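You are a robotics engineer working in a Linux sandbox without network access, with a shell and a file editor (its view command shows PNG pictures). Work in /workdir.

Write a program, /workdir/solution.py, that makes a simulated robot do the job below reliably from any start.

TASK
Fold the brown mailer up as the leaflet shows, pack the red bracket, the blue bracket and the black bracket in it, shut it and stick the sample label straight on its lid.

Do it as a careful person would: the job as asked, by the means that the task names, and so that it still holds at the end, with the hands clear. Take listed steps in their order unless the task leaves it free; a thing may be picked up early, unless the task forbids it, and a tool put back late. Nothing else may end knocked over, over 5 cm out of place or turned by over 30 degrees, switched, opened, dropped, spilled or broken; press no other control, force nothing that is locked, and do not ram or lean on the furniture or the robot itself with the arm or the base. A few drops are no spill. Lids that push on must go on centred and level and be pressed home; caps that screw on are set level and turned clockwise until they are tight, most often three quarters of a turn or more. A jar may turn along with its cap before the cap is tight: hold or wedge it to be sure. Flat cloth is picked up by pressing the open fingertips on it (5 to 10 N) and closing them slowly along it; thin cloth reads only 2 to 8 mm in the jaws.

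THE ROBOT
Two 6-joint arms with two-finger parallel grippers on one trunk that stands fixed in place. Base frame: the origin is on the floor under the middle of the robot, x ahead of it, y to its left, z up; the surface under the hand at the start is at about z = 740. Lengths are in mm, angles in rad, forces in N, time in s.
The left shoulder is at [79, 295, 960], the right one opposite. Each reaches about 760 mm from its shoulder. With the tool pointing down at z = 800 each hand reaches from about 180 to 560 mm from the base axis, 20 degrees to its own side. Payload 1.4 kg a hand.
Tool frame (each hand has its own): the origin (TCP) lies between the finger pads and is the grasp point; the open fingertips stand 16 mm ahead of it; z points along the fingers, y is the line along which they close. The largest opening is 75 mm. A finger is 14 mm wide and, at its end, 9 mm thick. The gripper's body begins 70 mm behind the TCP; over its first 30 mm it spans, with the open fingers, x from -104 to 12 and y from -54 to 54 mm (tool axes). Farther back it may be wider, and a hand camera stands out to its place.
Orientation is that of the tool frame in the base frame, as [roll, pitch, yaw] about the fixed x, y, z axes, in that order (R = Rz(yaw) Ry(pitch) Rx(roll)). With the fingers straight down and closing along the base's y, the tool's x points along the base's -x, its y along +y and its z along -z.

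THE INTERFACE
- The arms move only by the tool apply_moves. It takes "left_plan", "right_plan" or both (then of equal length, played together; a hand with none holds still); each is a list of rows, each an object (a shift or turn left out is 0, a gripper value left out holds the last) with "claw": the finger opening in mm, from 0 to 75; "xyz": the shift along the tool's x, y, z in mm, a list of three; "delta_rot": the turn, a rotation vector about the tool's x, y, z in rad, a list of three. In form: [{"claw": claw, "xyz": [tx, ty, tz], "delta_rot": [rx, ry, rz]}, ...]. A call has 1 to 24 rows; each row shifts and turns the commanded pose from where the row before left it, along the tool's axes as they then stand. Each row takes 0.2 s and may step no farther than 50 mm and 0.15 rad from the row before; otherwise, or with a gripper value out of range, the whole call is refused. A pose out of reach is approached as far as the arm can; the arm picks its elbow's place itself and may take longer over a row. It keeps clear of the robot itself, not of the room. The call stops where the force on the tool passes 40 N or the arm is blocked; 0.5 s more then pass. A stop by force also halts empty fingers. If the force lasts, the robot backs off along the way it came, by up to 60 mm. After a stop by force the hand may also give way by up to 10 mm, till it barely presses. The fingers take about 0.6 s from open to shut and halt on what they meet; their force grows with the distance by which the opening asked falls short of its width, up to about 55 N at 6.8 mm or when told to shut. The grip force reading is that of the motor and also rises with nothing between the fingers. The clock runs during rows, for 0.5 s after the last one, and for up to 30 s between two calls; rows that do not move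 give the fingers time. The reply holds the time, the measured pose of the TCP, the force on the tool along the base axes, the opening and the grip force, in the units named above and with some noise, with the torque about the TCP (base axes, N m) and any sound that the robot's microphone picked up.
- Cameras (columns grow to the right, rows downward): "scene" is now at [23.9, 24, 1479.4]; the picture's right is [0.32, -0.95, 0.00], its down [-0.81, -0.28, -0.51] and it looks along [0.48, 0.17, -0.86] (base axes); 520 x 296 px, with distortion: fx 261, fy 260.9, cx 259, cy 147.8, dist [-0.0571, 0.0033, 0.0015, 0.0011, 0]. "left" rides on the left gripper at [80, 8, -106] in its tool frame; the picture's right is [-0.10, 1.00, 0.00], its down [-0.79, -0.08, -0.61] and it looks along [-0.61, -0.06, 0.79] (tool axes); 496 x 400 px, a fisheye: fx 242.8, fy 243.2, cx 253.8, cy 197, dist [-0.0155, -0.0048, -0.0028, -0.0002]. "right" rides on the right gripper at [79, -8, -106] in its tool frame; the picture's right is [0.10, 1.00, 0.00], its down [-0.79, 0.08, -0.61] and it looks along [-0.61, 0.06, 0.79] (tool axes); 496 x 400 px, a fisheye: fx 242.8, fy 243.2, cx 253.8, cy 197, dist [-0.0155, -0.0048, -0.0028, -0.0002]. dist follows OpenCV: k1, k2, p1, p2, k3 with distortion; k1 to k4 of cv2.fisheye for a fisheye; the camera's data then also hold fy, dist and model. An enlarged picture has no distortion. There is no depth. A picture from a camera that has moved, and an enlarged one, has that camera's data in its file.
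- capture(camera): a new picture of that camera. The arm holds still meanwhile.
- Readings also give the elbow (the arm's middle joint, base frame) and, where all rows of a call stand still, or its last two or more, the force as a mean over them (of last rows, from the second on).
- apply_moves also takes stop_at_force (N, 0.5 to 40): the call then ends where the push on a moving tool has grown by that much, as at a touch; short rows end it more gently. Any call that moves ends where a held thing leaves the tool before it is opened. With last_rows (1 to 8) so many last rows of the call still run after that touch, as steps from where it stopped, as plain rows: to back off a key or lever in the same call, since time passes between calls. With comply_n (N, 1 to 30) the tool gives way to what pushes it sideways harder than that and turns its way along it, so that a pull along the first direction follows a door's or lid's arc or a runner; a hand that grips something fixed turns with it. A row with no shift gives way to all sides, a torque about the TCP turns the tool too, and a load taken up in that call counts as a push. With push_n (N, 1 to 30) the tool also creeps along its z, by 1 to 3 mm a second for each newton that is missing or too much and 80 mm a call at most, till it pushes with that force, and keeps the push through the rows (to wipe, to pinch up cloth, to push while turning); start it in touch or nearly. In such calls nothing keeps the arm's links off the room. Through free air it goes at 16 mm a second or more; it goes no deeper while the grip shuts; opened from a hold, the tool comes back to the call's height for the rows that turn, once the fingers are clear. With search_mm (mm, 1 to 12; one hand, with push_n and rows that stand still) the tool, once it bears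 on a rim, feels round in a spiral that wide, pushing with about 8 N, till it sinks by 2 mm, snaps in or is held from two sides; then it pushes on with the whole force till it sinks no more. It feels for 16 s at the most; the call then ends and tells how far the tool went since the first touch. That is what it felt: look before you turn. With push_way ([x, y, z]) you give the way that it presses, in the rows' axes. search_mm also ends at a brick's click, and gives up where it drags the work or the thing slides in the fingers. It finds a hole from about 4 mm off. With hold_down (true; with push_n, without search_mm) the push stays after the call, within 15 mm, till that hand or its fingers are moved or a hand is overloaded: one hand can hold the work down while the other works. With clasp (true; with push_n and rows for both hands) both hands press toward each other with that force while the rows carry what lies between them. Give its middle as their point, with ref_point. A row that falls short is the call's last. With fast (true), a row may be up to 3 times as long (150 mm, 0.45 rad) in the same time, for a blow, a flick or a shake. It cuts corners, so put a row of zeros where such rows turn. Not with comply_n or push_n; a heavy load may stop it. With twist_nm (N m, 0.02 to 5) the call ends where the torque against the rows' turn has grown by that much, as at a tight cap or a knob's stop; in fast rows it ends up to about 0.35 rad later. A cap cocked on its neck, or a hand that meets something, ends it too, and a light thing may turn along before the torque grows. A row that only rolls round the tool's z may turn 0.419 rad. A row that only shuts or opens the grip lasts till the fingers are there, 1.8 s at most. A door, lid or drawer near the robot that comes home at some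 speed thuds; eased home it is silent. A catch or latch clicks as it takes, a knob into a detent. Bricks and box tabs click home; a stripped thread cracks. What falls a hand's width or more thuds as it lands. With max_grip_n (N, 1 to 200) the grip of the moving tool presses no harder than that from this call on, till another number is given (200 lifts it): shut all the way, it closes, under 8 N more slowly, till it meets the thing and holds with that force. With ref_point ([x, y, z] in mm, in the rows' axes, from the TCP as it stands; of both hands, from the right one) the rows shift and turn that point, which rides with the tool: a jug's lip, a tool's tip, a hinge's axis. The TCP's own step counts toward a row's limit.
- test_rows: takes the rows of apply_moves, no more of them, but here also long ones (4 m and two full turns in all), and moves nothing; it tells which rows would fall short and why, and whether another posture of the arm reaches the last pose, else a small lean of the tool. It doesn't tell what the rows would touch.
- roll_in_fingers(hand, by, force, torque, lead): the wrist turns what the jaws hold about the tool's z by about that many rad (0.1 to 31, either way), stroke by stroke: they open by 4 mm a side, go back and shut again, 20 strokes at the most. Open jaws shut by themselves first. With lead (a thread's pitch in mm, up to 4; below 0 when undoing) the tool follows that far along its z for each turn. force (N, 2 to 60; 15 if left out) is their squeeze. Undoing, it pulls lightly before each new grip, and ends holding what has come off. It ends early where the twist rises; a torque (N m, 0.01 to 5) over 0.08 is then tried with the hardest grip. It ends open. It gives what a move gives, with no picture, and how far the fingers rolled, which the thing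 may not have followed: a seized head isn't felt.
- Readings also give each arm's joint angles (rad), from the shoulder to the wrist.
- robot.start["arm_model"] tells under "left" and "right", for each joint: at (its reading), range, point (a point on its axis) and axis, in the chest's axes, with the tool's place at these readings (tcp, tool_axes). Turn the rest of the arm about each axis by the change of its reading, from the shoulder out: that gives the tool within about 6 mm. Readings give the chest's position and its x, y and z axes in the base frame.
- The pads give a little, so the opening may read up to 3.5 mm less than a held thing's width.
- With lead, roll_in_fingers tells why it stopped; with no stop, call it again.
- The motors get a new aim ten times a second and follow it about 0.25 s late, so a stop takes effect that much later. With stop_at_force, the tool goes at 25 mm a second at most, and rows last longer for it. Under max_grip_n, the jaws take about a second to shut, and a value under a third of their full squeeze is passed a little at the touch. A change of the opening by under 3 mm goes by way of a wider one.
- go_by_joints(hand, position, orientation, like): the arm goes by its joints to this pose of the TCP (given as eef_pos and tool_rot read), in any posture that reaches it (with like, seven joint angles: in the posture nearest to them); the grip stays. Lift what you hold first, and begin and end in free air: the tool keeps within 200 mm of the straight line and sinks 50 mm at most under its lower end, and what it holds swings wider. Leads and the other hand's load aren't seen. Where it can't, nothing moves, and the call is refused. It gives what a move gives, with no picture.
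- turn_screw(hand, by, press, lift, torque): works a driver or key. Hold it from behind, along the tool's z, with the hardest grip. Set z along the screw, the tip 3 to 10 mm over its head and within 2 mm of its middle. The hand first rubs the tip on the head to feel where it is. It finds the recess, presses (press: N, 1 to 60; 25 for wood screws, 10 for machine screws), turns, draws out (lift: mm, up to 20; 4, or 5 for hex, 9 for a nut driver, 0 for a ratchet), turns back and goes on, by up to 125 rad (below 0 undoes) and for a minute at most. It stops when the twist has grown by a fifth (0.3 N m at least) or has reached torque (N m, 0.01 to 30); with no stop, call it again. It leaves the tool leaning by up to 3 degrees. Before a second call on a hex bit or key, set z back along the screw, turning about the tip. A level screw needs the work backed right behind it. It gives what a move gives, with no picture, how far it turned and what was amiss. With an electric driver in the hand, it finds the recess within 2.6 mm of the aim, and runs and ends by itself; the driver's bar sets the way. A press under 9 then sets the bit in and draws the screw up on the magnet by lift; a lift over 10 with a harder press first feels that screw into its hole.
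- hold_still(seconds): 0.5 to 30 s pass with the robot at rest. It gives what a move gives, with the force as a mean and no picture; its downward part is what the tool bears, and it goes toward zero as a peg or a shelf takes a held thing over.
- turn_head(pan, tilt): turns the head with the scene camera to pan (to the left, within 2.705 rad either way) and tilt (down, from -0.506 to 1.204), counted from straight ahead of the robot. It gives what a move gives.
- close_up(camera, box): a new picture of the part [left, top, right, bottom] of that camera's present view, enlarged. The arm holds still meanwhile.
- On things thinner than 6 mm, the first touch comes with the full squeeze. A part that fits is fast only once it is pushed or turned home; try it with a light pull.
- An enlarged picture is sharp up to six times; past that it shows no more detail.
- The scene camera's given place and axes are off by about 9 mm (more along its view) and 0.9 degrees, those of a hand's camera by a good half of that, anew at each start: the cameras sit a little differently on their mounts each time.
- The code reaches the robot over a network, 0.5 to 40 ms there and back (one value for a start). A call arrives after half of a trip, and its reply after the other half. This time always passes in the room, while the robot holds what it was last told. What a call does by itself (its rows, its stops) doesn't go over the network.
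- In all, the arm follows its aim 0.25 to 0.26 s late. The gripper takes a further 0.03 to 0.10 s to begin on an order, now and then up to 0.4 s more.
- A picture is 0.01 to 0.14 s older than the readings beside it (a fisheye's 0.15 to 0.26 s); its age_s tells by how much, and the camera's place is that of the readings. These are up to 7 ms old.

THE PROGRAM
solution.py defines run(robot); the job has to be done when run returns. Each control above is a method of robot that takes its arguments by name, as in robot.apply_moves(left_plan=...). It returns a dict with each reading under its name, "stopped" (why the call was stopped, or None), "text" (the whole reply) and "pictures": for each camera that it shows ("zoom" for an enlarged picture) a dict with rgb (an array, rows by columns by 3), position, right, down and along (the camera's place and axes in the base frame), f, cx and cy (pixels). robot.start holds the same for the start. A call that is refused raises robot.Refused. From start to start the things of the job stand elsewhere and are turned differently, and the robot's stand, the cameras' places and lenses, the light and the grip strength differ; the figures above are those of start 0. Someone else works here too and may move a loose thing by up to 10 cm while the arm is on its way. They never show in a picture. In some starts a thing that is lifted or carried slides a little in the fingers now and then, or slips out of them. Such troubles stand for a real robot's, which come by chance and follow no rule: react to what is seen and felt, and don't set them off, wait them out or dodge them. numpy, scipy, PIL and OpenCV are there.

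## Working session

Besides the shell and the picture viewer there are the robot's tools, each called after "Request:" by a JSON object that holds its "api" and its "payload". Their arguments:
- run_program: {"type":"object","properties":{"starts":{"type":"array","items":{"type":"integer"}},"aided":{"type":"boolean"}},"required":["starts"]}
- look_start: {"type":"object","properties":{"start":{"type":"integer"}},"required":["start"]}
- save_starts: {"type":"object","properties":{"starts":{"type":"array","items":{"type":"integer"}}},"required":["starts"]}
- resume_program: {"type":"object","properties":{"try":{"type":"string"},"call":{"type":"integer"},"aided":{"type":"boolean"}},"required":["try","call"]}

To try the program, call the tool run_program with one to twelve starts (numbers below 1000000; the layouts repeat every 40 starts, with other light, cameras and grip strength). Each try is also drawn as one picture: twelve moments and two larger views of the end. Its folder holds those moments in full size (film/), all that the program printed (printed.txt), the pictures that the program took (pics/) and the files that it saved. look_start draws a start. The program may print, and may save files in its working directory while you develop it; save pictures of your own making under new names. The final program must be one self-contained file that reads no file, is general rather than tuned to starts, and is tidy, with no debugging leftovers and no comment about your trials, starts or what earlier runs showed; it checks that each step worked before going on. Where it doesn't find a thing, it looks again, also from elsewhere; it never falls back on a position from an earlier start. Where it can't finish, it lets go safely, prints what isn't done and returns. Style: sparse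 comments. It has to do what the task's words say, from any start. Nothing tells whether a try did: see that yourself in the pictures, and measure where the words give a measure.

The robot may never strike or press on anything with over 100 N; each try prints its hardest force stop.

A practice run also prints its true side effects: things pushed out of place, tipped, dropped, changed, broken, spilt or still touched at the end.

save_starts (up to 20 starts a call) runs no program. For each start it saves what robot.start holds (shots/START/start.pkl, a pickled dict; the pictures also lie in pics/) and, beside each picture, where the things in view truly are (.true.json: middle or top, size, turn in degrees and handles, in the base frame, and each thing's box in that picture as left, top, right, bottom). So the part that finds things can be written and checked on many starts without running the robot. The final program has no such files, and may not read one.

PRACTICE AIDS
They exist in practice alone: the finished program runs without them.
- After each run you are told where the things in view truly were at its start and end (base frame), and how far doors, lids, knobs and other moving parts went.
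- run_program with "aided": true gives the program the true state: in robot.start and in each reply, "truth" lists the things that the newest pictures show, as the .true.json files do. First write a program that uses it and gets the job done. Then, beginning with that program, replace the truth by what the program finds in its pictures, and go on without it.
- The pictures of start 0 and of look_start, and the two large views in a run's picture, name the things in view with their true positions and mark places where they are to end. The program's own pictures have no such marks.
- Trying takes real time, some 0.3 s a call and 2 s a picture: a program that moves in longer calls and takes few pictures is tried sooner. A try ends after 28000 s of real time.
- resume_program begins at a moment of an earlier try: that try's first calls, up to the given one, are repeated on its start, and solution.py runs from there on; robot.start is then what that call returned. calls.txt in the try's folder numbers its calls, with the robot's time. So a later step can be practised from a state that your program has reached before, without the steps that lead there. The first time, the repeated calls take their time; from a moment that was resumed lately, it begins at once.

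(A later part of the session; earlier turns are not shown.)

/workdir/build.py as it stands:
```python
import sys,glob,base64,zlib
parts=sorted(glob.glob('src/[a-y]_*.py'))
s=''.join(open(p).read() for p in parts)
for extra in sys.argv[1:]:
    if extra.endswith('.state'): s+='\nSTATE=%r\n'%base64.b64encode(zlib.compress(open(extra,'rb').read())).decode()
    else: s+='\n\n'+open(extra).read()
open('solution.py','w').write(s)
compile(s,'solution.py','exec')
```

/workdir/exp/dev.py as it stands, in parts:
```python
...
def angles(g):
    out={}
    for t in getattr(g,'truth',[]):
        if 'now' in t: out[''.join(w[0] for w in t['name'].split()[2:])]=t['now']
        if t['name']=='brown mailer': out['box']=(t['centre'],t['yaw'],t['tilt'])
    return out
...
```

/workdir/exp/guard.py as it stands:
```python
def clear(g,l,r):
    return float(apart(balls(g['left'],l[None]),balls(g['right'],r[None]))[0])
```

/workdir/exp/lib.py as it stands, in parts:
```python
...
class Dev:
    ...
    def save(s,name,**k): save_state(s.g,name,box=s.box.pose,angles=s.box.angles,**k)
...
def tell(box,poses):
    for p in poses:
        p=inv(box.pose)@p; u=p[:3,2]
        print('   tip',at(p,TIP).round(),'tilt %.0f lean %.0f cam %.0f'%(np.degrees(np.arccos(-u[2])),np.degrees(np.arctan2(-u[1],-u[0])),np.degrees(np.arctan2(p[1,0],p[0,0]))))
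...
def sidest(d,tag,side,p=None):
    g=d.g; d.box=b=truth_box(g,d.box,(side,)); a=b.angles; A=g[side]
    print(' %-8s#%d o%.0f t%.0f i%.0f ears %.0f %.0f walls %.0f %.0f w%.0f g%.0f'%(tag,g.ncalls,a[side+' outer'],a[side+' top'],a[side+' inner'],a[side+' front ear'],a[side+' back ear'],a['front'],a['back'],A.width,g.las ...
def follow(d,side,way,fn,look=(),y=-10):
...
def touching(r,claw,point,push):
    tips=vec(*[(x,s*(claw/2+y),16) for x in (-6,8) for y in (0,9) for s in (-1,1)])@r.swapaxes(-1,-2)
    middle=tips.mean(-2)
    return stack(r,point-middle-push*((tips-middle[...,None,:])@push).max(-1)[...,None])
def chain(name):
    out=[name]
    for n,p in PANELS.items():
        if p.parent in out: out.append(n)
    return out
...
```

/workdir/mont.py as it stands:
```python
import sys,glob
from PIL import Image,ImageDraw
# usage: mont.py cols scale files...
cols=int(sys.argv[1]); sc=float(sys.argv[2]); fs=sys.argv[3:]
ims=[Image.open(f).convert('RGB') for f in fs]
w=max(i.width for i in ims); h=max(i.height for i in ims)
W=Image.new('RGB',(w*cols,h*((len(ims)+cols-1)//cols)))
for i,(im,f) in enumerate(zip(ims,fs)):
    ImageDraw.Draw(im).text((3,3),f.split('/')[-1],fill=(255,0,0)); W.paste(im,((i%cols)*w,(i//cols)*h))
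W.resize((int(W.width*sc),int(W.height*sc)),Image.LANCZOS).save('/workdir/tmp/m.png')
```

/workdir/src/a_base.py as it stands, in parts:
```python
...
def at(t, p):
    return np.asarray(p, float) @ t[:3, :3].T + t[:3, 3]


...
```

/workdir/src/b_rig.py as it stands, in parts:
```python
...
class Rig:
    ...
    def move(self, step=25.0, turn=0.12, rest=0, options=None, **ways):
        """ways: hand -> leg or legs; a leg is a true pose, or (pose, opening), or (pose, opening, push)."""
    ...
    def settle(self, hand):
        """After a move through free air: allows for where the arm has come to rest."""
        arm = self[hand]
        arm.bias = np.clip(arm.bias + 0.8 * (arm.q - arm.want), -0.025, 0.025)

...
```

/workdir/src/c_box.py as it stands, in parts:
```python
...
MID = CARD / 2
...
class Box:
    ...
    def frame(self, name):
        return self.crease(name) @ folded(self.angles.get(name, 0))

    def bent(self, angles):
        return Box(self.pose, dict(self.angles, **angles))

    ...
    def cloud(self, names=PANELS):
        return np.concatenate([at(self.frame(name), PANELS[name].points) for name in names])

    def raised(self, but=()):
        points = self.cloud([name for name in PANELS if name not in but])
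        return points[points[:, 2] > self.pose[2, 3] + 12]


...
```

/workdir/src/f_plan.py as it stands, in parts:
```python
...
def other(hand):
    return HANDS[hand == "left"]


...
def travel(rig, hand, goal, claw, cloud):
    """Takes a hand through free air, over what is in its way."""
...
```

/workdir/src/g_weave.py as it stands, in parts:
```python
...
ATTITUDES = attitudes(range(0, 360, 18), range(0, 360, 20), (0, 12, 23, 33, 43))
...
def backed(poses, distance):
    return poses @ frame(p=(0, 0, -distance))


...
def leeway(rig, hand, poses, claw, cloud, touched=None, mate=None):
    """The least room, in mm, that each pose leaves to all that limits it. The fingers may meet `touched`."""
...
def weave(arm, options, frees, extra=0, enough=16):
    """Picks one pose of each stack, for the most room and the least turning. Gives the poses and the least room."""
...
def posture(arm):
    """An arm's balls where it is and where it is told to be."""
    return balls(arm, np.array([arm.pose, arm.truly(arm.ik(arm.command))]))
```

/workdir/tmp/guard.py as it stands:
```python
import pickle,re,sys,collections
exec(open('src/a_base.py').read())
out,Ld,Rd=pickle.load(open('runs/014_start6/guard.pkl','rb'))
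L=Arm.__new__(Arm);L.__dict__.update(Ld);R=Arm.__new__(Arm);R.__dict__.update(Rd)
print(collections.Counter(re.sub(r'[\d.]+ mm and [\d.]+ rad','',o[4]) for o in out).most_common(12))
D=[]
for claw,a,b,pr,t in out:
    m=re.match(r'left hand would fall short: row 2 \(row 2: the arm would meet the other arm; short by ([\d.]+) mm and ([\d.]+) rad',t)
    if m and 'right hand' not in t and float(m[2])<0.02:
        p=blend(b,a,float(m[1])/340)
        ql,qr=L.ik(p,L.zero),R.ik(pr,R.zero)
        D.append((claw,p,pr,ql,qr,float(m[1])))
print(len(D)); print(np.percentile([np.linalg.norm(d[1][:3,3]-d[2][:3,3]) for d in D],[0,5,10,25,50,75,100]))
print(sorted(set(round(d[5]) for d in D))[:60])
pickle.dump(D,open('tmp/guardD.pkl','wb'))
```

```bash
cd /workdir; cat src/a_base.py src/b_rig.py
```

```text
import cv2
import numpy as np
from scipy.ndimage import map_coordinates
from scipy.optimize import least_squares
from scipy.spatial import ConvexHull
from scipy.spatial.transform import Rotation

TABLE = 740.0
HANDS = ("left", "right")
X, Y, Z = np.eye(3)
rad = np.radians


class Failed(Exception):
    pass


def vec(*a):
    return np.array(a, float)


def unit(v):
    v = np.asarray(v, float)
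    return v / np.linalg.norm(v, axis=-1, keepdims=True)


def dot(a, b):
    return (a * b).sum(-1)


def rot(v):
    x, y, z = v
    a = (x * x + y * y + z * z) ** 0.5
    if a < 1e-12:
        return np.eye(3)
    k = np.array([[0, -z, y], [z, 0, -x], [-y, x, 0]]) / a
    return np.eye(3) + np.sin(a) * k + (1 - np.cos(a)) * k @ k


def rotvec(r):
    return Rotation.from_matrix(r).as_rotvec()


def frame(r=np.eye(3), p=(0, 0, 0)):
    t = np.eye(4)
    t[:3, :3], t[:3, 3] = r, p
    return t


def inv(t):
    return frame(t[:3, :3].T, -t[:3, :3].T @ t[:3, 3])


def at(t, p):
    return np.asarray(p, float) @ t[:3, :3].T + t[:3, 3]


def nudge(x):
    return frame(rot(x[3:6]), x[:3])


def hinge(point, axis, angle):
    r = rot(np.asarray(axis, float) * angle)
    return frame(r, point - r @ point)


def flat(x, y, yaw, z=TABLE):
    return frame(rot(Z * yaw), (x, y, z))


def yaw_of(t):
    return np.arctan2(t[1, 0], t[0, 0])


def wrap(a, period=2 * np.pi):
    return (a + period / 2) % period - period / 2


def blend(a, b, s):
    turn = rot(s * rotvec(b[:3, :3] @ a[:3, :3].T))
    return frame(turn @ a[:3, :3], (1 - s) * a[:3, 3] + s * b[:3, 3])


def gap(a, b):
    return np.linalg.norm(a[:3, 3] - b[:3, 3]), np.linalg.norm(rotvec(a[:3, :3].T @ b[:3, :3]))


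def shifted(t, d):
    return frame(t[:3, :3], t[:3, 3] + d)


def read_pose(reply, hand):
    r = Rotation.from_euler("xyz", reply[hand + "_tool_rot"]).as_matrix()
    return frame(r, reply[hand + "_eef_pos"])


# ---------------------------------------------------------------- arms

WRIST = vec(-44, 0, -166.3)
JOINTS = [0, 1, 3, 4, 5, 6]
MASSES = vec(0, 1.4, 1.0, 0.45, 0.4, 0.7)
GIVE = vec(0, 0.00075, 0.0003, 0.0055, 0.007, 0)  # unread bending, rad per N m
SOFT = 1 / vec(80, 80, 80, 10.5, 10, 10)  # the motors' yield, rad per N m
DRAG = vec(2.5, 7, 4, 4, 6, 4.5) / 1000  # how far friction makes each joint trail, rad
TIP = vec(1, 0, 16)


class Arm:
    """Kinematics. `error` holds the joints' offsets from their readings, then the shoulder's misplacement."""

    def __init__(self, hand, start):
        model = start["arm_model"][hand]
        chest = np.array(start["chest position"], float)
        self.hand = hand
        self.side = 1 if hand == "left" else -1
        self.points = np.array(model["point"])[JOINTS] + chest
        self.axes = unit(np.array(model["axis"])[JOINTS])
        self.zero = np.array(model["at"])[JOINTS]
        self.limits = np.array(model["range"])[JOINTS]
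        axes = Rotation.from_matrix(np.array(model["tool_axes"]).T).as_matrix()
        self.tool = frame(axes, model["tcp"] + chest)
        self.error = np.zeros(11)
        self.command = read_pose(start, hand)
        self.synced = True
        self.claw = 75.0
        self.bias = np.zeros(6)
        self.note(start)
        self.forget()

    def forget(self):
        """Takes where the arm is for where it should be."""
        self.aim, self.want, self.trend, self.push = self.pose, self.q, np.zeros(6), np.zeros(3)

    def note(self, reply):
        self.q = np.array(reply[self.hand + "_joint angles"])[JOINTS]
        self.read = read_pose(reply, self.hand)
        self.force = np.array(reply[self.hand + "_wrist_force"])
        self.width = reply[self.hand + "_width"]

    def links(self, q):
        t, out = np.eye(4), []
        for p, a, d in zip(self.points, self.axes, q - self.zero):
            t = t @ hinge(p, a, d)
            out.append(t)
        return out

    def fk(self, q):
        return self.links(q)[-1] @ self.tool

    def ik(self, goal):
        """Joint angles for one pose or a stack of them; nan beyond reach."""
        x, y, z, p = np.moveaxis(goal[..., :3, :], -1, 0)
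        wrist = p + WRIST[0] * x + WRIST[2] * z - self.points[0] * (1, 1, 0) - self.points[1] * Z
        bearing = np.arctan2(wrist[..., 1], wrist[..., 0])
        out = np.stack([np.cos(bearing), np.sin(bearing), 0 * bearing], -1)
        pitch = np.arctan2(dot(z, out), z[..., 2]) % (2 * np.pi)
        r, h = dot(wrist, out) - 20 - 74 * np.sin(pitch), wrist[..., 2] - 74 * np.cos(pitch)
        upper, fore, crook = 264.0, np.hypot(60, 245), np.arctan2(60, 245)
        with np.errstate(invalid="ignore"):
            elbow = np.arccos((r * r + h * h - upper ** 2 - fore ** 2) / (2 * upper * fore))
        shoulder = np.arctan2(r, h) - np.arctan2(fore * np.sin(elbow), upper + fore * np.cos(elbow))
        across = np.cos(pitch)[..., None] * out - np.sin(pitch)[..., None] * Z
        return np.stack([-self.side * bearing, shoulder, elbow + crook, pitch - shoulder - elbow - crook,
                         np.arccos(np.clip(-self.side * dot(z, np.cross(Z, out)), -1, 1)),
                         self.side * np.arctan2(dot(y, across), dot(x, across))], -1)

    def margin(self, q):
        return np.nan_to_num(np.minimum(q - self.limits[:, 0], self.limits[:, 1] - q).min(-1), nan=-1)

    def sag(self, q):
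        links = self.links(q)
        p = np.array([at(l, p) for l, p in zip(links, self.points)])
        axes = np.array([l[:3, :3] @ a for l, a in zip(links, self.axes)])
        centres = np.array([p[0], (p[1] + p[2]) / 2, (p[2] + p[3]) / 2, p[4], p[5],
                            at(links[-1] @ self.tool, (-40, 0, -90))])
        moments = np.cumsum((MASSES[:, None] * centres)[::-1], 0)[::-1] - np.cumsum(MASSES[::-1])[::-1, None] * p
        return GIVE * 9.81e-3 * (moments[:, 0] * axes[:, 1] - moments[:, 1] * axes[:, 0])

    def shoulder(self, error):
        return frame(p=error[6:9]) @ hinge(self.points[0], (error[9], error[10], 0), 1)

    def truly(self, q, error=None, sag=None):
        error = self.error if error is None else error
        return self.shoulder(error) @ self.fk(q + error[:6] + (self.sag(q) if sag is None else sag))

    def solve(self, goal):
        """Joint readings that put the tool truly at goal."""
        q = self.ik(inv(self.shoulder(self.error)) @ goal)
        return q - self.error[:6] - (self.sag(q) if q.ndim == 1 else 0)

    def reaches(self, goal, margin=0.04):
        return self.margin(self.solve(goal)) > margin

    def torques(self, q, force):
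        links = self.links(q)
        tip = at(links[-1] @ self.tool, TIP)
        return np.array([l[:3, :3] @ a @ np.cross(tip - at(l, p), force)
                         for l, a, p in zip(links, self.axes, self.points)]) / 1000

    def order(self, goal, push):
        """The next pose to command so that the tool is at goal while its tips press with push (N)."""
        q = self.solve(goal)
        if self.margin(q) < 0:
            raise Failed("a pose is out of the %s arm's reach" % self.hand)
        self.trend = np.clip(self.trend + (q - self.want) / 0.004, -1, 1)
        self.aim, self.want, self.push = goal, q, push
        q = q + DRAG * self.trend - self.bias + (SOFT * self.torques(q, push) if push.any() else 0)
        return self.fk(np.clip(q, *self.limits.T))

    @property
    def pose(self):
        return self.truly(self.q)


# ---------------------------------------------------------------- cameras

def camera_pose(pic):
    axes = np.column_stack([pic["right"], pic["down"], pic["along"]])
    return frame(Rotation.from_matrix(axes).as_matrix(), pic["position"])


def pixels(pic, q):
    x, y, z = q[..., 0], q[..., 1], q[..., 2]
    if pic.get("model") == "fisheye":
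        r = np.hypot(x, y) + 1e-9
        th = np.arctan2(r, z)
        s = th * np.polyval(np.r_[pic["dist"][::-1], 1], th * th) / r
        u, v = x * s, y * s
    else:
        u, v = x / np.maximum(z, 1), y / np.maximum(z, 1)
        if pic.get("model") == "radial":
            k1, k2, p1, p2, k3 = pic["dist"]
            r2 = np.minimum(u * u + v * v, 3)
            s = 1 + r2 * (k1 + r2 * (k2 + r2 * k3))
            u, v = (u * s + 2 * p1 * u * v + p2 * (r2 + 2 * u * u),
                    v * s + p1 * (r2 + 2 * v * v) + 2 * p2 * u * v)
    return np.stack([pic["cx"] + pic["f"] * u, pic["cy"] + pic.get("fy", pic["f"]) * v], -1)


def project(pic, cam, points):
    return pixels(pic, at(inv(cam), points))


def sample(image, uv):
    return map_coordinates(image, [uv[..., 1], uv[..., 0]], order=1, cval=np.nan)


# ---------------------------------------------------------------- the robot

DOWN = np.diag([-1.0, 1.0, -1.0])


class Eye:
    """What a camera's true mount (error[:6]) and lens (error[6:9]) have beyond the given ones."""

    def __init__(self, pic):
        self.pic = {k: v for k, v in pic.items() if k != "rgb"}
        self.tone = bench_tone(pic)
        self.nominal = np.eye(4)
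        self.error = np.zeros(9)
        self.tips = [None, None]

    def corrected(self, pic, error=None):
        scale, du, dv = (self.error if error is None else error)[6:9]
        zoom = pic["f"] / self.pic["f"]
        return dict(pic, f=pic["f"] * (1 + scale), fy=pic.get("fy", pic["f"]) * (1 + scale),
                    cx=pic["cx"] + du * zoom, cy=pic["cy"] + dv * zoom)


class Rig:
    """Moves both hands along true poses and keeps track of what they were told."""

    def __init__(self, robot):
        self.robot = robot
        self.arms = {h: Arm(h, robot.start) for h in HANDS}
        self.last = robot.start
        self.eyes = {name: Eye(pic) for name, pic in robot.start["pictures"].items()}
        for hand, arm in self.arms.items():
            self.eyes[hand].nominal = inv(arm.fk(arm.q)) @ camera_pose(robot.start["pictures"][hand])

    def __getitem__(self, hand):
        return self.arms[hand]

    def call(self, name, **args):
        reply = getattr(self.robot, name)(**args)
        if "left_eef_pos" in reply:
            self.last = reply
            for arm in self.arms.values():
                arm.note(reply)
        return reply

    def play(self, paths, **options):
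        """paths: hand -> [(commanded pose, opening)], one row each. Returns why it stopped."""
        count = max(len(p) for p in paths.values())
        for first in range(0, count, 24):
            plans, ends = {}, {}
            for hand, path in paths.items():
                here, rows = self[hand].command, []
                for k in range(first, min(first + 24, count)):
                    pose, claw = path[min(k, len(path) - 1)]
                    step = inv(here) @ pose
                    shift, turn = step[:3, 3].round(1), rotvec(step[:3, :3]).round(3)
                    rows.append({"xyz": shift.tolist(), "delta_rot": turn.tolist(),
                                 "claw": float(np.clip(claw, 0, 75))})
                    here = here @ frame(rot(turn), shift)
                plans[hand + "_plan"], ends[hand] = rows, (here, claw)
            reply = self.call("apply_moves", **plans, **options)
            short = [hand for hand in ends if hand + " hand out of reach" in reply["text"]]
            for hand, (pose, claw) in ends.items():
                arm = self[hand]
                arm.command, arm.claw = pose, claw
                if reply["stopped"] or hand in short:
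                    arm.command, arm.synced = arm.read, False
                    arm.forget()
            if reply["stopped"] or short:
                return reply["stopped"] or "out of reach"
        return None

    def move(self, step=25.0, turn=0.12, rest=0, options=None, **ways):
        """ways: hand -> leg or legs; a leg is a true pose, or (pose, opening), or (pose, opening, push)."""
        ways = {h: w if isinstance(w, list) else [w] for h, w in ways.items()}
        paths = {h: [] for h in ways}
        here = {h: (self[h].aim, self[h].claw, self[h].push) for h in ways}
        for k in range(max(map(len, ways.values()))):
            goals = {}
            for hand, way in ways.items():
                leg = way[min(k, len(way) - 1)]
                leg = leg if isinstance(leg, tuple) else (leg,)
                goals[hand] = leg + (None, here[hand][1], np.zeros(3))[len(leg):]
            count = int(np.ceil(max(max(*np.divide(gap(here[h][0], goals[h][0]), (step, turn)), 1,
                                        np.linalg.norm(goals[h][2] - here[h][2]) / 4) for h in ways)))
            for hand in ways:
                (a, ca, fa), (b, cb, fb) = here[hand], goals[hand]
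                paths[hand] += [(self[hand].order(blend(a, b, s), fa + s * (fb - fa)), ca + s * (cb - ca))
                                for s in np.arange(1, count + 1) / count]
            here = goals
        for path in paths.values():
            path += [path[-1]] * rest
        return self.play(paths, **(options or {}))

    def settle(self, hand):
        """After a move through free air: allows for where the arm has come to rest."""
        arm = self[hand]
        arm.bias = np.clip(arm.bias + 0.8 * (arm.q - arm.want), -0.025, 0.025)

    def jump(self, hand, pose):
        arm = self[hand]
        q = arm.solve(pose)
        order = arm.fk(q)
        self.call("go_by_joints", hand=hand, position=order[:3, 3].tolist(),
                  orientation=Rotation.from_matrix(order[:3, :3]).as_euler("xyz").tolist(),
                  like=np.insert(q, 2, 0).tolist())
        arm.command, arm.synced, arm.bias = order, True, np.zeros(6)
        arm.forget()

    def grip(self, rest=0, options=None, **claws):
        return self.play({h: [(self[h].command, c)] * (1 + rest) for h, c in claws.items()}, **(options or {}))

    def look(self, camera, box=None):
        if box is None:
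            pic = self.call("capture", camera=camera)["pictures"][camera]
        else:
            pic = self.call("close_up", camera=camera, box=[int(b) for b in box])["pictures"]["zoom"]
        eye = self.eyes[camera]
        base = camera_pose(pic) if camera == "scene" else self[camera].pose @ eye.nominal
        view = View(eye.corrected(pic), base @ nudge(eye.error), eye.tone)
        view.raw = pic
        return view


def heading(angle):
    return vec(np.cos(angle), np.sin(angle), 0)


def attitude(camera, toward=0, tilt=0):
    """Fingers down with the camera standing out to one bearing, then pointed toward another (degrees)."""
    return rot(np.cross(-Z, heading(rad(toward))) * rad(tilt)) @ rot(Z * rad(camera - 180)) @ DOWN


def tip_at(r, point, tip=TIP):
    return frame(r, point - r @ tip)
```

```bash
cd /workdir; cat src/c_box.py src/f_plan.py src/g_weave.py
```

```text
# ---------------------------------------------------------------- the mailer

CARD = 3.0
MID = CARD / 2
WALL_X, WALL_Y, EAR_X, WING_X = 93.4, 56.6, 90.2, 82.6
TOP_X, INNER_X, END_X = 151.4, 158.2, 213.8
LID_Y, TUCK_Y, END_Y = 114.5, 224.6, 277.0
SIDES = {"left": -1, "right": 1}


def both(half):
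    return np.array(half + [(-x, y) for x, y in half[::-1] if x], float)


class Panel:
    """One stiff piece of the blank. Its frame sits on its crease, with x pointing across it and z inward."""

    def __init__(self, parent, origin, bearing, outline):
        self.parent = parent
        self.seat = flat(*origin, rad(bearing), MID)
        outline = np.array(outline, float)
        area = np.sum(outline[:, 0] * np.roll(outline[:, 1], -1) - outline[:, 1] * np.roll(outline[:, 0], -1))
        outline = outline if area > 0 else outline[::-1]
        self.outline = at(inv(self.seat), np.c_[outline, np.full(len(outline), MID)])
        self.length = self.outline[:, 0].max()
        corners = self.outline[:, :2].astype(np.float32)
        grid = np.mgrid[8:self.length:14, -98:99:14].reshape(2, -1).T
        inside = [p for p in grid if cv2.pointPolygonTest(corners, tuple(map(float, p)), True) > 3]
        rim = [a + (b - a) * s for a, b in zip(corners, np.roll(corners, -1, 0))
               for s in np.arange(0, 1, 1 / np.ceil(np.linalg.norm(b - a) / 8))]
        self.points = np.pad(np.array(rim + inside), ((0, 0), (0, 1)))


def cut_panels():
    notch = [(0, -103.3), (5.5, -104.8), (9.5, -108.8), (11, -114.3)]
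    ear = vec((90.2, 60), (138, 60), (142, 64), (142, 96.8), (117.5, 110.8), (90.2, 112.5))
    wing = vec((82.6, 117.7), (92.3, 119.2), (102.6, 125.6), (114.7, 138.7), (130.8, 164.3), (130.8, 201.2),
               (82.6, 217.6))
    tuck = [(77.1, TUCK_Y), (77.1, 253), (76.1, 260.7), (72.2, 268.4), (64.7, 274.5), (54.5, END_Y)]
    inner = [(53.9, INNER_X), (50.8, END_X), (41, END_X), (39.5, 216.5), (20, 216.5), (18.5, END_X)]
    panels = {
        "base": Panel(None, (0, 0), 0, both([(WALL_X, -WALL_Y), (WALL_X, WALL_Y)])),
        "front": Panel("base", (0, -WALL_Y), -90, both(notch + [(EAR_X, -114.3), (EAR_X, -WALL_Y)])),
        "back": Panel("base", (0, WALL_Y), 90, both([(EAR_X, WALL_Y), (EAR_X, LID_Y)])),
        "lid": Panel("back", (0, LID_Y), 90, both([(WING_X, LID_Y), (WING_X, TUCK_Y)])),
        "tuck": Panel("lid", (0, TUCK_Y), 90, both(tuck))}
    for side, s in SIDES.items():
        bearing = 90 - 90 * s
        for name, parent, x, half in (("outer", "base", WALL_X, [(58.2, WALL_X), (58.2, TOP_X)]),
                                      ("top", side + " outer", TOP_X, [(53.9, TOP_X), (53.9, INNER_X)]),
                                      ("inner", side + " top", INNER_X, inner)):
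            panels[side + " " + name] = Panel(parent, (s * x, 0), bearing, both(half)[:, ::-1] * (s, 1))
        panels[side + " front ear"] = Panel("front", (s * EAR_X, -80), bearing, ear * (s, -1))
        panels[side + " back ear"] = Panel("back", (s * EAR_X, 80), bearing, ear * (s, 1))
        panels[side + " wing"] = Panel("lid", (s * WING_X, 182), bearing, wing * (s, 1))
    return panels


PANELS = cut_panels()


def folded(degrees):
    return frame(rot(-Y * rad(degrees)))


class Box:
    """Where the mailer's base lies and how far each crease is folded, in degrees."""

    def __init__(self, pose, angles=None):
        self.pose = pose
        self.angles = dict(dict.fromkeys(list(PANELS)[1:], 0.0), **(angles or {}))

    def crease(self, name):
        """The panel's frame as it would be with its crease flat."""
        panel = PANELS[name]
        if panel.parent is None:
            return self.pose @ panel.seat
        return self.frame(panel.parent) @ inv(PANELS[panel.parent].seat) @ panel.seat

    def frame(self, name):
        return self.crease(name) @ folded(self.angles.get(name, 0))

    def bent(self, angles):
        return Box(self.pose, dict(self.angles, **angles))

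    def moved(self, pose):
        return Box(pose, self.angles)

    def cloud(self, names=PANELS):
        return np.concatenate([at(self.frame(name), PANELS[name].points) for name in names])

    def raised(self, but=()):
        points = self.cloud([name for name in PANELS if name not in but])
        return points[points[:, 2] > self.pose[2, 3] + 12]


# ---------------------------------------------------------------- the hand's bulk

class Block:
    """A convex piece of the hand, from its rectangular sections (z, x from, x to, y from, y to)."""

    def __init__(self, *sections):
        self.corners = np.array([(x, y, z) for z, x0, x1, y0, y1 in sections for x in (x0, x1) for y in (y0, y1)], float)
        self.faces = np.unique(ConvexHull(self.corners).equations.round(5), axis=0).astype(np.float32)

    def distance(self, points):
        return (points @ self.faces[:, :3].T + self.faces[:, 3]).max(-1)


FINGER = [Block((16, -6, 8, 0, 9), (0, -22, 8, 0, 10), (-32, -56, 8, 0, 17)),
          Block((-32, -56, 8, 0, 17), (-50, -90, 8, 0, 26), (-66, -90, 8, 0, 28))]
BODY = [Block((-58, -92, 10, -44, 44), (-70, -104, 12, -54, 54), (-100, -104, 12, -56, 56), (-126, -100, 10, -56, 56)),
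        Block((-96, 0, 100, -28, 28), (-140, 0, 108, -28, 28)),
        Block((-120, -80, -8, -36, 36), (-205, -84, -4, -40, 40))]


def hand_corners(claw):
    finger = np.concatenate([b.corners for b in FINGER]) + Y * claw / 2
    return np.concatenate([finger, finger * (1, -1, 1)] + [b.corners for b in BODY])


def room(pose, claw, cloud, fingers=True):
    """How far the hand stays from these points."""
    points = at(inv(pose), cloud)
    found = [b.distance(points).min() for b in BODY]
    if fingers:
        points[:, 1] = np.abs(points[:, 1]) - claw / 2
        found += [b.distance(points).min() for b in FINGER]
    return min(found)


def gripping(box, name, point, slant=0, flip=False):
    """The tool's pose with its tips closed on a point of a panel, slanted in its plane toward its y."""
    z = -vec(np.cos(rad(slant)), np.sin(rad(slant)), 0)
    y = -Z if flip else Z
    return box.frame(name) @ tip_at(np.c_[np.cross(y, z), y, z], vec(*point, 0))


# ---------------------------------------------------------------- keeping clear

# Balls (x, y, z, radius) that stand for the hand, the two wrist links and the forearm.
BALLS = [np.array(b, float) for b in (
    [(-6, -3, -77, 19), (-66, 6, -68, 11), (-98, -35, -100, 8), (-100, 35, -98, 6), (-50, -35, -97, 9),
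     (-44, 39, -99, 9), (-18, -54, -113, 6), (-12, 35, -97, 8), (-44, 4, -146, 34), (91, 0, -124, 10), (39, 2, -124, 4)],
    [(-2, 0, 2, 38), (66, 0, -9, 39)],
    [(0, -28, 13, 35), (2, 31, 12, 33), (68, 0, 83, 37), (-29, 0, 37, 9)],
    [(-53, 0, 0, 32), (-121, 0, 0, 29)])]
RADII = np.concatenate(BALLS)[:, 3]


def balls(arm, poses):
    """Where an arm's balls are for a stack of tool poses."""
    q = arm.ik(poses)
    bearing, pitch, fore = -arm.side * q[..., 0], q[..., 1:4].sum(-1), q[..., 1:3].sum(-1) - np.arctan2(60, 245)
    out = np.stack([np.cos(bearing), np.sin(bearing), 0 * bearing], -1)
    pivot = np.cross(Z, out)
    link = np.sin(pitch)[..., None] * out + np.cos(pitch)[..., None] * Z
    along = np.sin(fore)[..., None] * out + np.cos(fore)[..., None] * Z
    swing = np.cross(link, pivot)
    x, y, z, p = np.moveaxis(poses[..., :3, :], -1, 0)
    wrist = p + WRIST[0] * x + WRIST[2] * z
    frames = [(p, x, y, z), (wrist, swing, np.cross(z, swing), z),
              (wrist - 74 * link, swing, pivot, link), (wrist - 74 * link, along, pivot, np.cross(along, pivot))]
    return np.concatenate([o[..., None, :] + b[:, :3] @ np.stack(axes, -2) for b, (o, *axes) in zip(BALLS, frames)], -2)


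def apart(a, b):
    """The least gap between each of the arm postures a and all of the postures b."""
    b, radii = b.reshape(-1, 3), np.tile(RADII, b.size // 3 // len(RADII))
    squares = (a * a).sum(-1)[..., None] + (b * b).sum(-1) - 2 * a @ b.T
    return ((np.sqrt(np.maximum(squares, 0)) - radii).min(-1) - RADII).min(-1)


def slack(arm, poses):
    """How far the joints stay from their limits, in rad, for a stack of poses."""
    q = arm.solve(poses)
    return np.minimum(arm.margin(q), np.nan_to_num(2.5 - q[..., 2], nan=-1))


def other(hand):
    return HANDS[hand == "left"]


def lifted(arm, pose, height):
    """Joints for a posture that high above a pose, drawn in toward the shoulder as far as need be."""
    inward = unit((arm.points[0] - pose[:3, 3]) * (1, 1, 0))
    q = arm.solve(np.array([shifted(pose, Z * height + inward * s) for s in np.arange(0, 200, 10)]))
    q = q[np.argmax(q[:, 2] > 0.6)]
    return np.clip(q, arm.limits[:, 0] + 0.05, arm.limits[:, 1] - 0.05)


def between(arm, stations, step=30.0):
    """Tool poses along straight joint motions."""
    poses = []
    for a, b in zip(stations, stations[1:]):
        count = int(np.ceil(max(np.abs((b - a) * (450, 450, 350, 280, 280, 280)).max() / step,
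                                *np.divide(gap(arm.fk(a), arm.fk(b)), (step, 0.11)), 1)))
        poses += [arm.truly(a + (b - a) * s) for s in np.arange(1, count + 1) / count]
    return poses


def travel(rig, hand, goal, claw, cloud):
    """Takes a hand through free air, over what is in its way."""
    arm, mate = rig[hand], rig[other(hand)]
    corners, others = hand_corners(max(claw, arm.claw)), balls(mate, mate.pose)
    best = None
    for up, down in ((0, 0), (50, 50), (110, 50), (50, 110), (110, 110), (170, 170), (240, 240)):
        stations = [arm.solve(arm.aim), lifted(arm, arm.aim, up), lifted(arm, goal, down), arm.solve(goal)]
        poses = between(arm, stations if up else stations[::3])
        gaps = np.array([min(room(p, max(claw, arm.claw), cloud), room(p, claw, cloud),
                             at(p, corners)[:, 2].min() - TABLE) for p in poses])
        gaps = np.minimum(gaps, apart(balls(arm, np.array(poses)), others))
        ends = np.minimum(np.arange(len(poses)) + 1, np.arange(len(poses))[::-1])
        score = (gaps - np.minimum(ends * 6, 25)).min()
        if best is None or score > best[0]:
            best = score, poses
        if score > 0:
            break
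    rig.move(step=45, turn=0.14, rest=1, **{hand: [(p, claw) for p in best[1]]})
    rig.settle(hand)


# ---------------------------------------------------------------- choosing how to hold the hand

def turns(v):
    return Rotation.from_rotvec(v.reshape(-1, 3)).as_matrix().reshape(v.shape[:-1] + (3, 3))


def attitudes(cameras, towards, tilts):
    c, a, t = rad([(c, a, t) for c in cameras for t in tilts for a in (towards if t else [0])]).T
    return turns(np.c_[np.sin(a), -np.cos(a), 0 * a] * t[:, None]) @ turns((c - np.pi)[:, None] * Z) @ DOWN


ATTITUDES = attitudes(range(0, 360, 18), range(0, 360, 20), (0, 12, 23, 33, 43))


def stack(r, p):
    t = np.zeros(np.broadcast_shapes(r.shape[:-2], np.shape(p)[:-1]) + (4, 4))
    t[..., :3, :3], t[..., :3, 3], t[..., 3, 3] = r, p, 1
    return t


def backed(poses, distance):
    return poses @ frame(p=(0, 0, -distance))


def standing(r, claw, point, push=None):
    """Poses with the fingertips' lowest corner at the point's height, and around it or, along push, up to it."""
    tips = vec(*[(x, s * (claw / 2 + y), 16) for x in (-6, 8) for y in (0, 9) for s in (-1, 1)]) @ r.swapaxes(-1, -2)
    middle = tips.mean(-2)
    p = point - middle * (1, 1, 0) - Z * tips[..., 2].min(-1)[..., None]
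    if push is not None:
        p = p - push * ((tips - middle[..., None, :]) @ push).max(-1)[..., None]
    return stack(r, p)


def rooms(poses, claw, cloud):
    """How far the fingers, and the rest of the hand, stay from a cloud at each of the poses."""
    points = ((cloud - poses[:, None, :3, 3]) @ poses[:, :3, :3]).astype(np.float32)
    body = np.min([b.distance(points).min(-1) for b in BODY], 0)
    points[..., 1] = np.abs(points[..., 1]) - claw / 2
    return np.min([b.distance(points).min(-1) for b in FINGER], 0), body


def leeway(rig, hand, poses, claw, cloud, touched=None, mate=None):
    """The least room, in mm, that each pose leaves to all that limits it. The fingers may meet `touched`."""
    arm = rig[hand]
    free = slack(arm, poses) * 150
    corners = hand_corners(claw)
    corners = corners[corners[:, 2] < -20]
    free = np.minimum(free, (poses[:, 2, :3] @ corners.T).min(1) + poses[:, 2, 3] - TABLE)
    k = np.flatnonzero(free > -5)
    if not len(k):
        return free
    b = balls(arm, poses[k])
    trunk = np.linalg.norm(np.maximum(b[..., ::2] - (156, 840), 0), axis=-1)
    found = [(np.minimum(trunk, b[..., 0] - 105) - RADII).min(1)]
    cloud = cloud[np.linalg.norm(cloud - poses[k, :3, 3].mean(0), axis=1) < 420]
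    if len(cloud):
        found += rooms(poses[k], claw, cloud)
        found.append((np.linalg.norm(b[:, 11:, None] - cloud[::4], axis=-1).min(-1) - RADII[11:]).min(1))
    if touched is not None:
        fingers, body = rooms(poses[k], claw, touched)
        found += [12 + 4 * np.minimum(fingers, 0) + 99 * (fingers > 0), body]
    if mate is not None:
        found.append(apart(b, mate) - 4)
    free[k] = np.minimum(free[k], np.min(found, 0))
    return free


def weave(arm, options, frees, extra=0, enough=16):
    """Picks one pose of each stack, for the most room and the least turning. Gives the poses and the least room."""
    total, trail, before = None, [], None
    for poses, free in zip(options, frees):
        cost = np.maximum(enough - free, 0) ** 2 / 16 + extra
        keep = np.argsort(cost)[:260]
        q = np.nan_to_num(arm.ik(poses[keep]), nan=9)
        if total is None:
            total, came = cost[keep], None
        else:
            ways = total[:, None] + 8 * ((before[:, None] - q) ** 2 * (4, 2, 2, 2, 2, 1)).sum(-1)
            total, came = ways.min(0) + cost[keep], ways.argmin(0)
        trail.append((keep, came))
        before = q
    k, picks = total.argmin(), []
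    for keep, came in trail[::-1]:
        picks.insert(0, keep[k])
        k = None if came is None else came[k]
    return [poses[k] for poses, k in zip(options, picks)], min(free[k] for free, k in zip(frees, picks))


def posture(arm):
    """An arm's balls where it is and where it is told to be."""
    return balls(arm, np.array([arm.pose, arm.truly(arm.ik(arm.command))]))
```

```bash
cd /workdir; cat runs/082_start6/printed.txt; ls runs/082_start6/pics | tail -20; ls runs/082_start6
```

```text
 alone   #365 o90 t70 i105 ears 90 90 walls 82 82 w14 g2 
  [368] stopped in row 4 (right hand): the held thing left the tool; the commanded pose is now the measured one ['stopped in row 4 (right hand): the held thing left the tool; the commanded pose is now the measured one']
 96,14   #370 o90 t71 i109 ears 90 90 walls 83 83 w9 g2 [  2.  -8. -12.]
 96,14   #374 o90 t73 i107 ears 90 90 walls 83 83 w10 g3 [  7. -10. -12.]
 96,14   #378 o90 t78 i102 ears 90 90 walls 83 83 w10 g2 [  8.  -9. -13.]
(400 142 -100 t0) front=83 back=83 lfe=-5 lbe=-10 ro=90 rt=78 ri=102 rfe=90 rbe=90 rw=-8
STATE cl call 380
front 8.97862009432615
   tip [-60. -83.  40.] tilt 43 lean -160 cam 30
   tip [-60. -65.  47.] tilt 43 lean -160 cam 30
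 pushed  #384 o90 t78 i102 ears 90 90 walls 91 83 w10 g4 
  [385] stopped in row 10 (right hand): the held thing left the tool; the commanded pose is now the measured one ['stopped in row 10 (right hand): the held thing left the tool; the commanded pose is now the measured one']
 let go  #386 o90 t78 i102 ears 90 90 walls 91 83 w10 g0 
back -1.1689224243164062
   tip [-110.   83.   40.] tilt 33 lean 180 cam -49
   tip [-110.   65.   47.] tilt 33 lean 180 cam -66
Traceback (most recent call last):
  File "solution.py", line 1221, in run
    travel(g,h,backed(poses[0],50),0,b.raised()); g.move(step=8,rest=1,left=poses[0]); g.move(step=4,rest=2,left=(poses[1],0,F[:3,2]*3)); sidest(d,'pushed',side)
    ~~~~~~^^^^^^^^^^^^^^^^^^^^^^^^^^^^^^^^^^^^^^
  File "solution.py", line 888, in travel
    rig.move(step=45, turn=0.14, rest=1, **{hand: [(p, claw) for p in best[1]]})
    ~~~~~~~~^^^^^^^^^^^^^^^^^^^^^^^^^^^^^^^^^^^^^^^^^^^^^^^^^^^^^^^^^^^^^^^^^^^^
  File "solution.py", line 334, in move
    paths[hand] += [(self[hand].order(blend(a, b, s), fa + s * (fb - fa)), ca + s * (cb - ca))
                     ~~~~~~~~~~~~~~~~^^^^^^^^^^^^^^^^^^^^^^^^^^^^^^^^^^^^
  File "solution.py", line 204, in order
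    raise Failed("a pose is out of the %s arm's reach" % self.hand)
<run_path>.Failed: a pose is out of the left arm's reach
417_right.json
417_right.png
421_right.json
421_right.png
426_right.json
426_right.png
430_right.json
430_right.png
434_right.json
434_right.png
435_left.json
435_left.png
436_scene.json
436_scene.png
440_right.json
440_right.png
442_right.json
442_right.png
calls.txt
cl.state
film
film.png
pics
printed.txt
solution.py
```

```bash
cd /workdir; python3 mont.py 3 1.0 runs/082_start6/pics/434_right.png runs/082_start6/pics/435_left.png runs/082_start6/pics/442_right.png; ls runs/082_start6/film
```

```text
00_496s.png
01_496s.png
02_496s.png
03_517s.png
04_517s.png
05_517s.png
06_517s.png
07_517s.png
08_517s.png
09_531s.png
10_531s.png
11_531s.png
```

View /workdir/tmp/m.png

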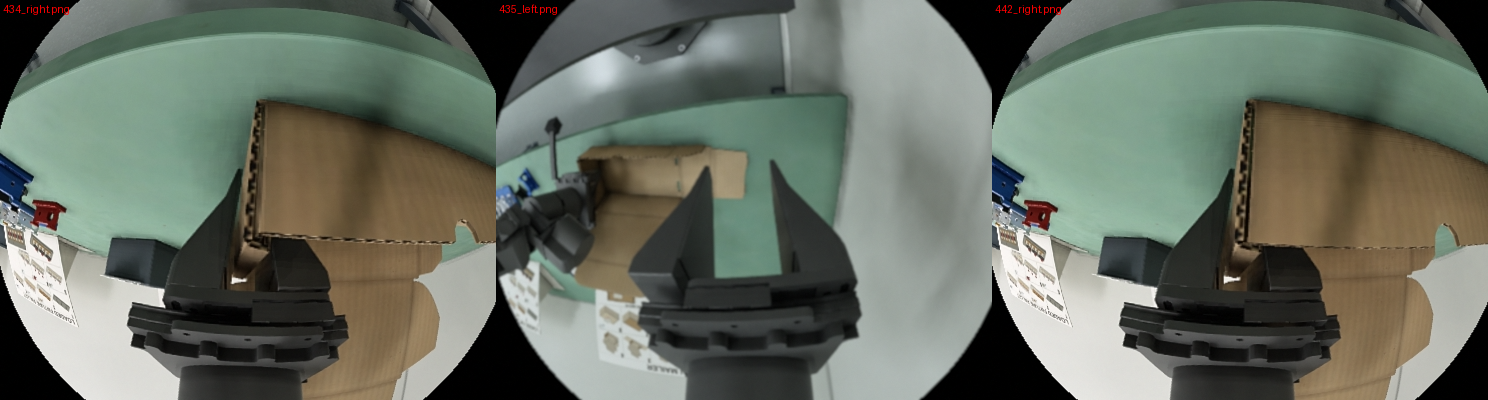

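```bash
cd /workdir; python3 -c "
import json
for t in json.load(open('shots/6/pics/000_scene.true.json')) if True else []:
    if 'mailer' in str(t) : print(t)
" 2>&1 | cut -c1-330 | head -30; tail -25 runs/082_start6/calls.txt | cut -c1-200
```

```text
362 497.9 s apply_moves
363 499.2 s go_by_joints
364 503.0 s apply_moves
365 503.0 s capture
366 504.3 s apply_moves
367 506.1 s apply_moves
368 508.3 s apply_moves
369 509.6 s apply_moves
370 509.6 s capture
371 510.9 s apply_moves
372 512.1 s apply_moves
373 513.4 s apply_moves
374 513.4 s capture
375 514.8 s apply_moves
376 515.9 s apply_moves
377 517.2 s apply_moves
378 517.2 s capture
379 517.2 s capture
380 517.3 s capture
381 524.4 s apply_moves
382 526.5 s apply_moves
383 528.5 s apply_moves
384 528.5 s capture
385 531.3 s apply_moves
386 531.3 s capture
```

```bash
cd /workdir; ls shots/6 shots/6/pics; python3 -c "
import json,glob
for f in glob.glob('shots/6/pics/*scene*.true.json'):
  d=json.load(open(f))
  d=d if isinstance(d,list) else d.get('things',d)
  for t in d:
    if 'mailer' in str(t) or 'label' in str(t): print(t)
" 2>&1 | cut -c1-300 | head -30; python3 mont.py 1 1.0 runs/082_start6/film/11_531s.png
```

```text
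shots/6:
pics
start.pkl

shots/6/pics:
000_left.json
000_left.png
000_left.true.json
000_right.json
000_right.png
000_right.true.json
000_scene.json
000_scene.png
000_scene.true.json
{'name': 'brown mailer', 'centre': [451.0, 53.0, 741.0], 'size': [186.0, 113.0, 3.0], 'yaw': -86.0, 'tilt': 0, 'foot_top_z': [740.0, 743.0], 'box': [211, 150, 259, 179]}
{'name': 'brown mailer inside', 'top': [455.0, 53.0, 743.0], 'size': [142.0, 86.0], 'yaw': -86.0}
{'name': 'sample label', 'centre': [614.0, -165.0, 815.0], 'size': [60.0, 80.0, 0.0], 'yaw': -74.0, 'tilt': 0, 'foot_top_z': [815.0, 816.0], 'box': [282, 101, 306, 121]}
{'name': 'brown mailer front wall', 'centre': [367.0, 46.0, 741.0], 'moves': 'turns', 'axis': [-0.08, 1.0, 0.0], 'pivot': [395.0, 48.0, 741.0], 'now': 0.0, 'shut_open': [90.0, 0.0], 'box': [213, 173, 267, 194]}
{'name': 'brown mailer right front ear', 'centre': [376.0, -68.0, 741.0], 'handles': [[382.0, -87.0, 741.0]], 'moves': 'turns', 'axis': [-1.0, -0.08, 0.0], 'pivot': [372.0, -44.0, 741.0], 'now': -0.0, 'shut_open': [90.0, 0.0], 'box': [265, 171, 281, 187]}
{'name': 'brown mailer right inner wall', 'centre': [466.0, -134.0, 741.0], 'handles': [[467.0, -154.0, 741.0]], 'moves': 'turns', 'axis': [-1.0, -0.08, 0.0], 'pivot': [463.0, -105.0, 741.0], 'now': 0.0, 'shut_open': [90.0, 0.0], 'box': [278, 142, 298, 169]}
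{'name': 'brown mailer left front ear', 'centre': [359.0, 161.0, 741.0], 'handles': [[361.0, 181.0, 741.0]], 'moves': 'turns', 'axis': [1.0, 0.08, 0.0], 'pivot': [359.0, 136.0, 741.0], 'now': -0.0, 'shut_open': [90.0, 0.0], 'box': [197, 179, 213, 194]}
{'name': 'brown mailer right wall top', 'centre': [463.0, -102.0, 741.0], 'moves': 'turns', 'axis': [-1.0, -0.08, 0.0], 'pivot': [463.0, -98.0, 741.0], 'now': 0.0, 'shut_open': [90.0, 0.0], 'box': [276, 144, 283, 169]}
{'name': 'brown mailer right outer wall', 'centre': [461.0, -70.0, 741.0], 'moves': 'turns', 'axis': [-1.0, -0.08, 0.0], 'pivot': [458.0, -40.0, 741.0], 'now': -0.0, 'shut_open': [90.0, 0.0], 'box': [268, 143, 282, 172]}
{'name': 'brown mailer left outer wall', 'centre': [442.0, 175.0, 741.0], 'moves': 'turns', 'axis': [1.0, 0.08, 0.0], 'pivot': [444.0, 146.0, 741.0], 'now': -0.0, 'shut_open': [90.0, 0.0], 'box': [195, 150, 212, 181]}
```

View /workdir/runs/082_start6/film.png

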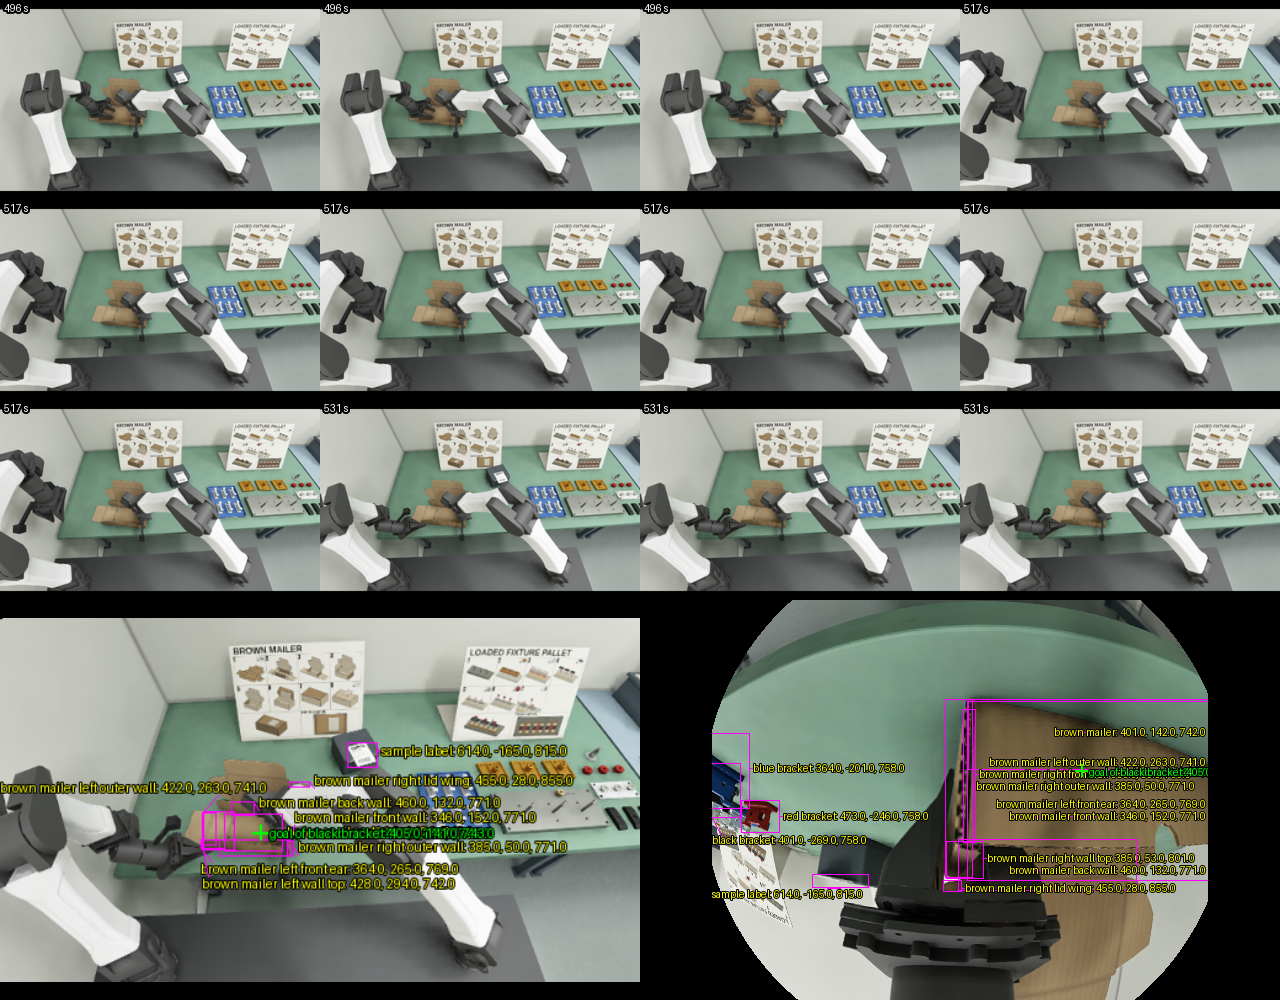

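```bash
cd /workdir; cat >> exp/lib.py <<'EOF'
def plan_poke(g,h,box,name,point,crease,angles,mate):
    opts,frees=[],[]
    for k,a in enumerate(angles):
        b=box.bent({crease:a}); F=b.frame(name); p=at(F,(*point,-MID)); push=F[:3,2]
        P=touching(ATTITUDES,0,p,push); own=b.cloud(chain(crease)); near=np.linalg.norm(own-p,axis=1)<35; rest=b.raised(chain(crease))
        free=leeway(g,h,P,0,np.r_[rest,own[~near]+push*4],own[near],mate)
        if not k: free=np.minimum(free,leeway(g,h,backed(P,45),0,box.raised(),None,mate))
        opts.append(P); frees.append(free)
    poses,r=weave(g[h],opts,frees); return poses,push,r
def poke(d,h,name,point,crease,tgt,force):
    g=d.g; b=d.box; poses,push,r=plan_poke(g,h,b,name,point,crease,(b.angles[crease]-10,tgt),posture(g[other(h)])); print(name,r); tell(b,poses)
    travel(g,h,backed(poses[0],45),0,b.raised()); g.move(step=8,rest=1,**{h:poses[0]}); g.settle(h); g.move(step=4,rest=2,**{h:(poses[1],0,push*force)}); sidest(d,'pushed',other(h))
    g.move(step=8,**{h:[(poses[0],0,0*Z),backed(poses[0],45)]}); sidest(d,'let go',other(h))
EOF
cat > exp/e42.py <<'EOF'
def run(robot):
    d=Dev(robot); g=d.g; side='right'; s=1; A=g[side]; box=d.box
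    follow(d,side,[(96,14,10,0,30,0,4)],jaws2,(0,),0)
    poke(d,'left','left wing',(18,0),'back',93,1.5)
    poke(d,'left','front',(45,-60),'front',93,3)
    follow(d,side,[(98,28,20,0,30,0,0),(96,24,14,0,30,0,0),(96,14,10,0,30,0,8)],jaws2,(0,1,2,),0); d.save('side')
    follow(d,side,[(100,20,50,0,30,0,0)],jaws2,(0,),0)
EOF
python3 build.py exp/dev.py runs/082_start6/cl.state exp/guard.py exp/lib.py exp/e42.py
```

```text
(no output)
```

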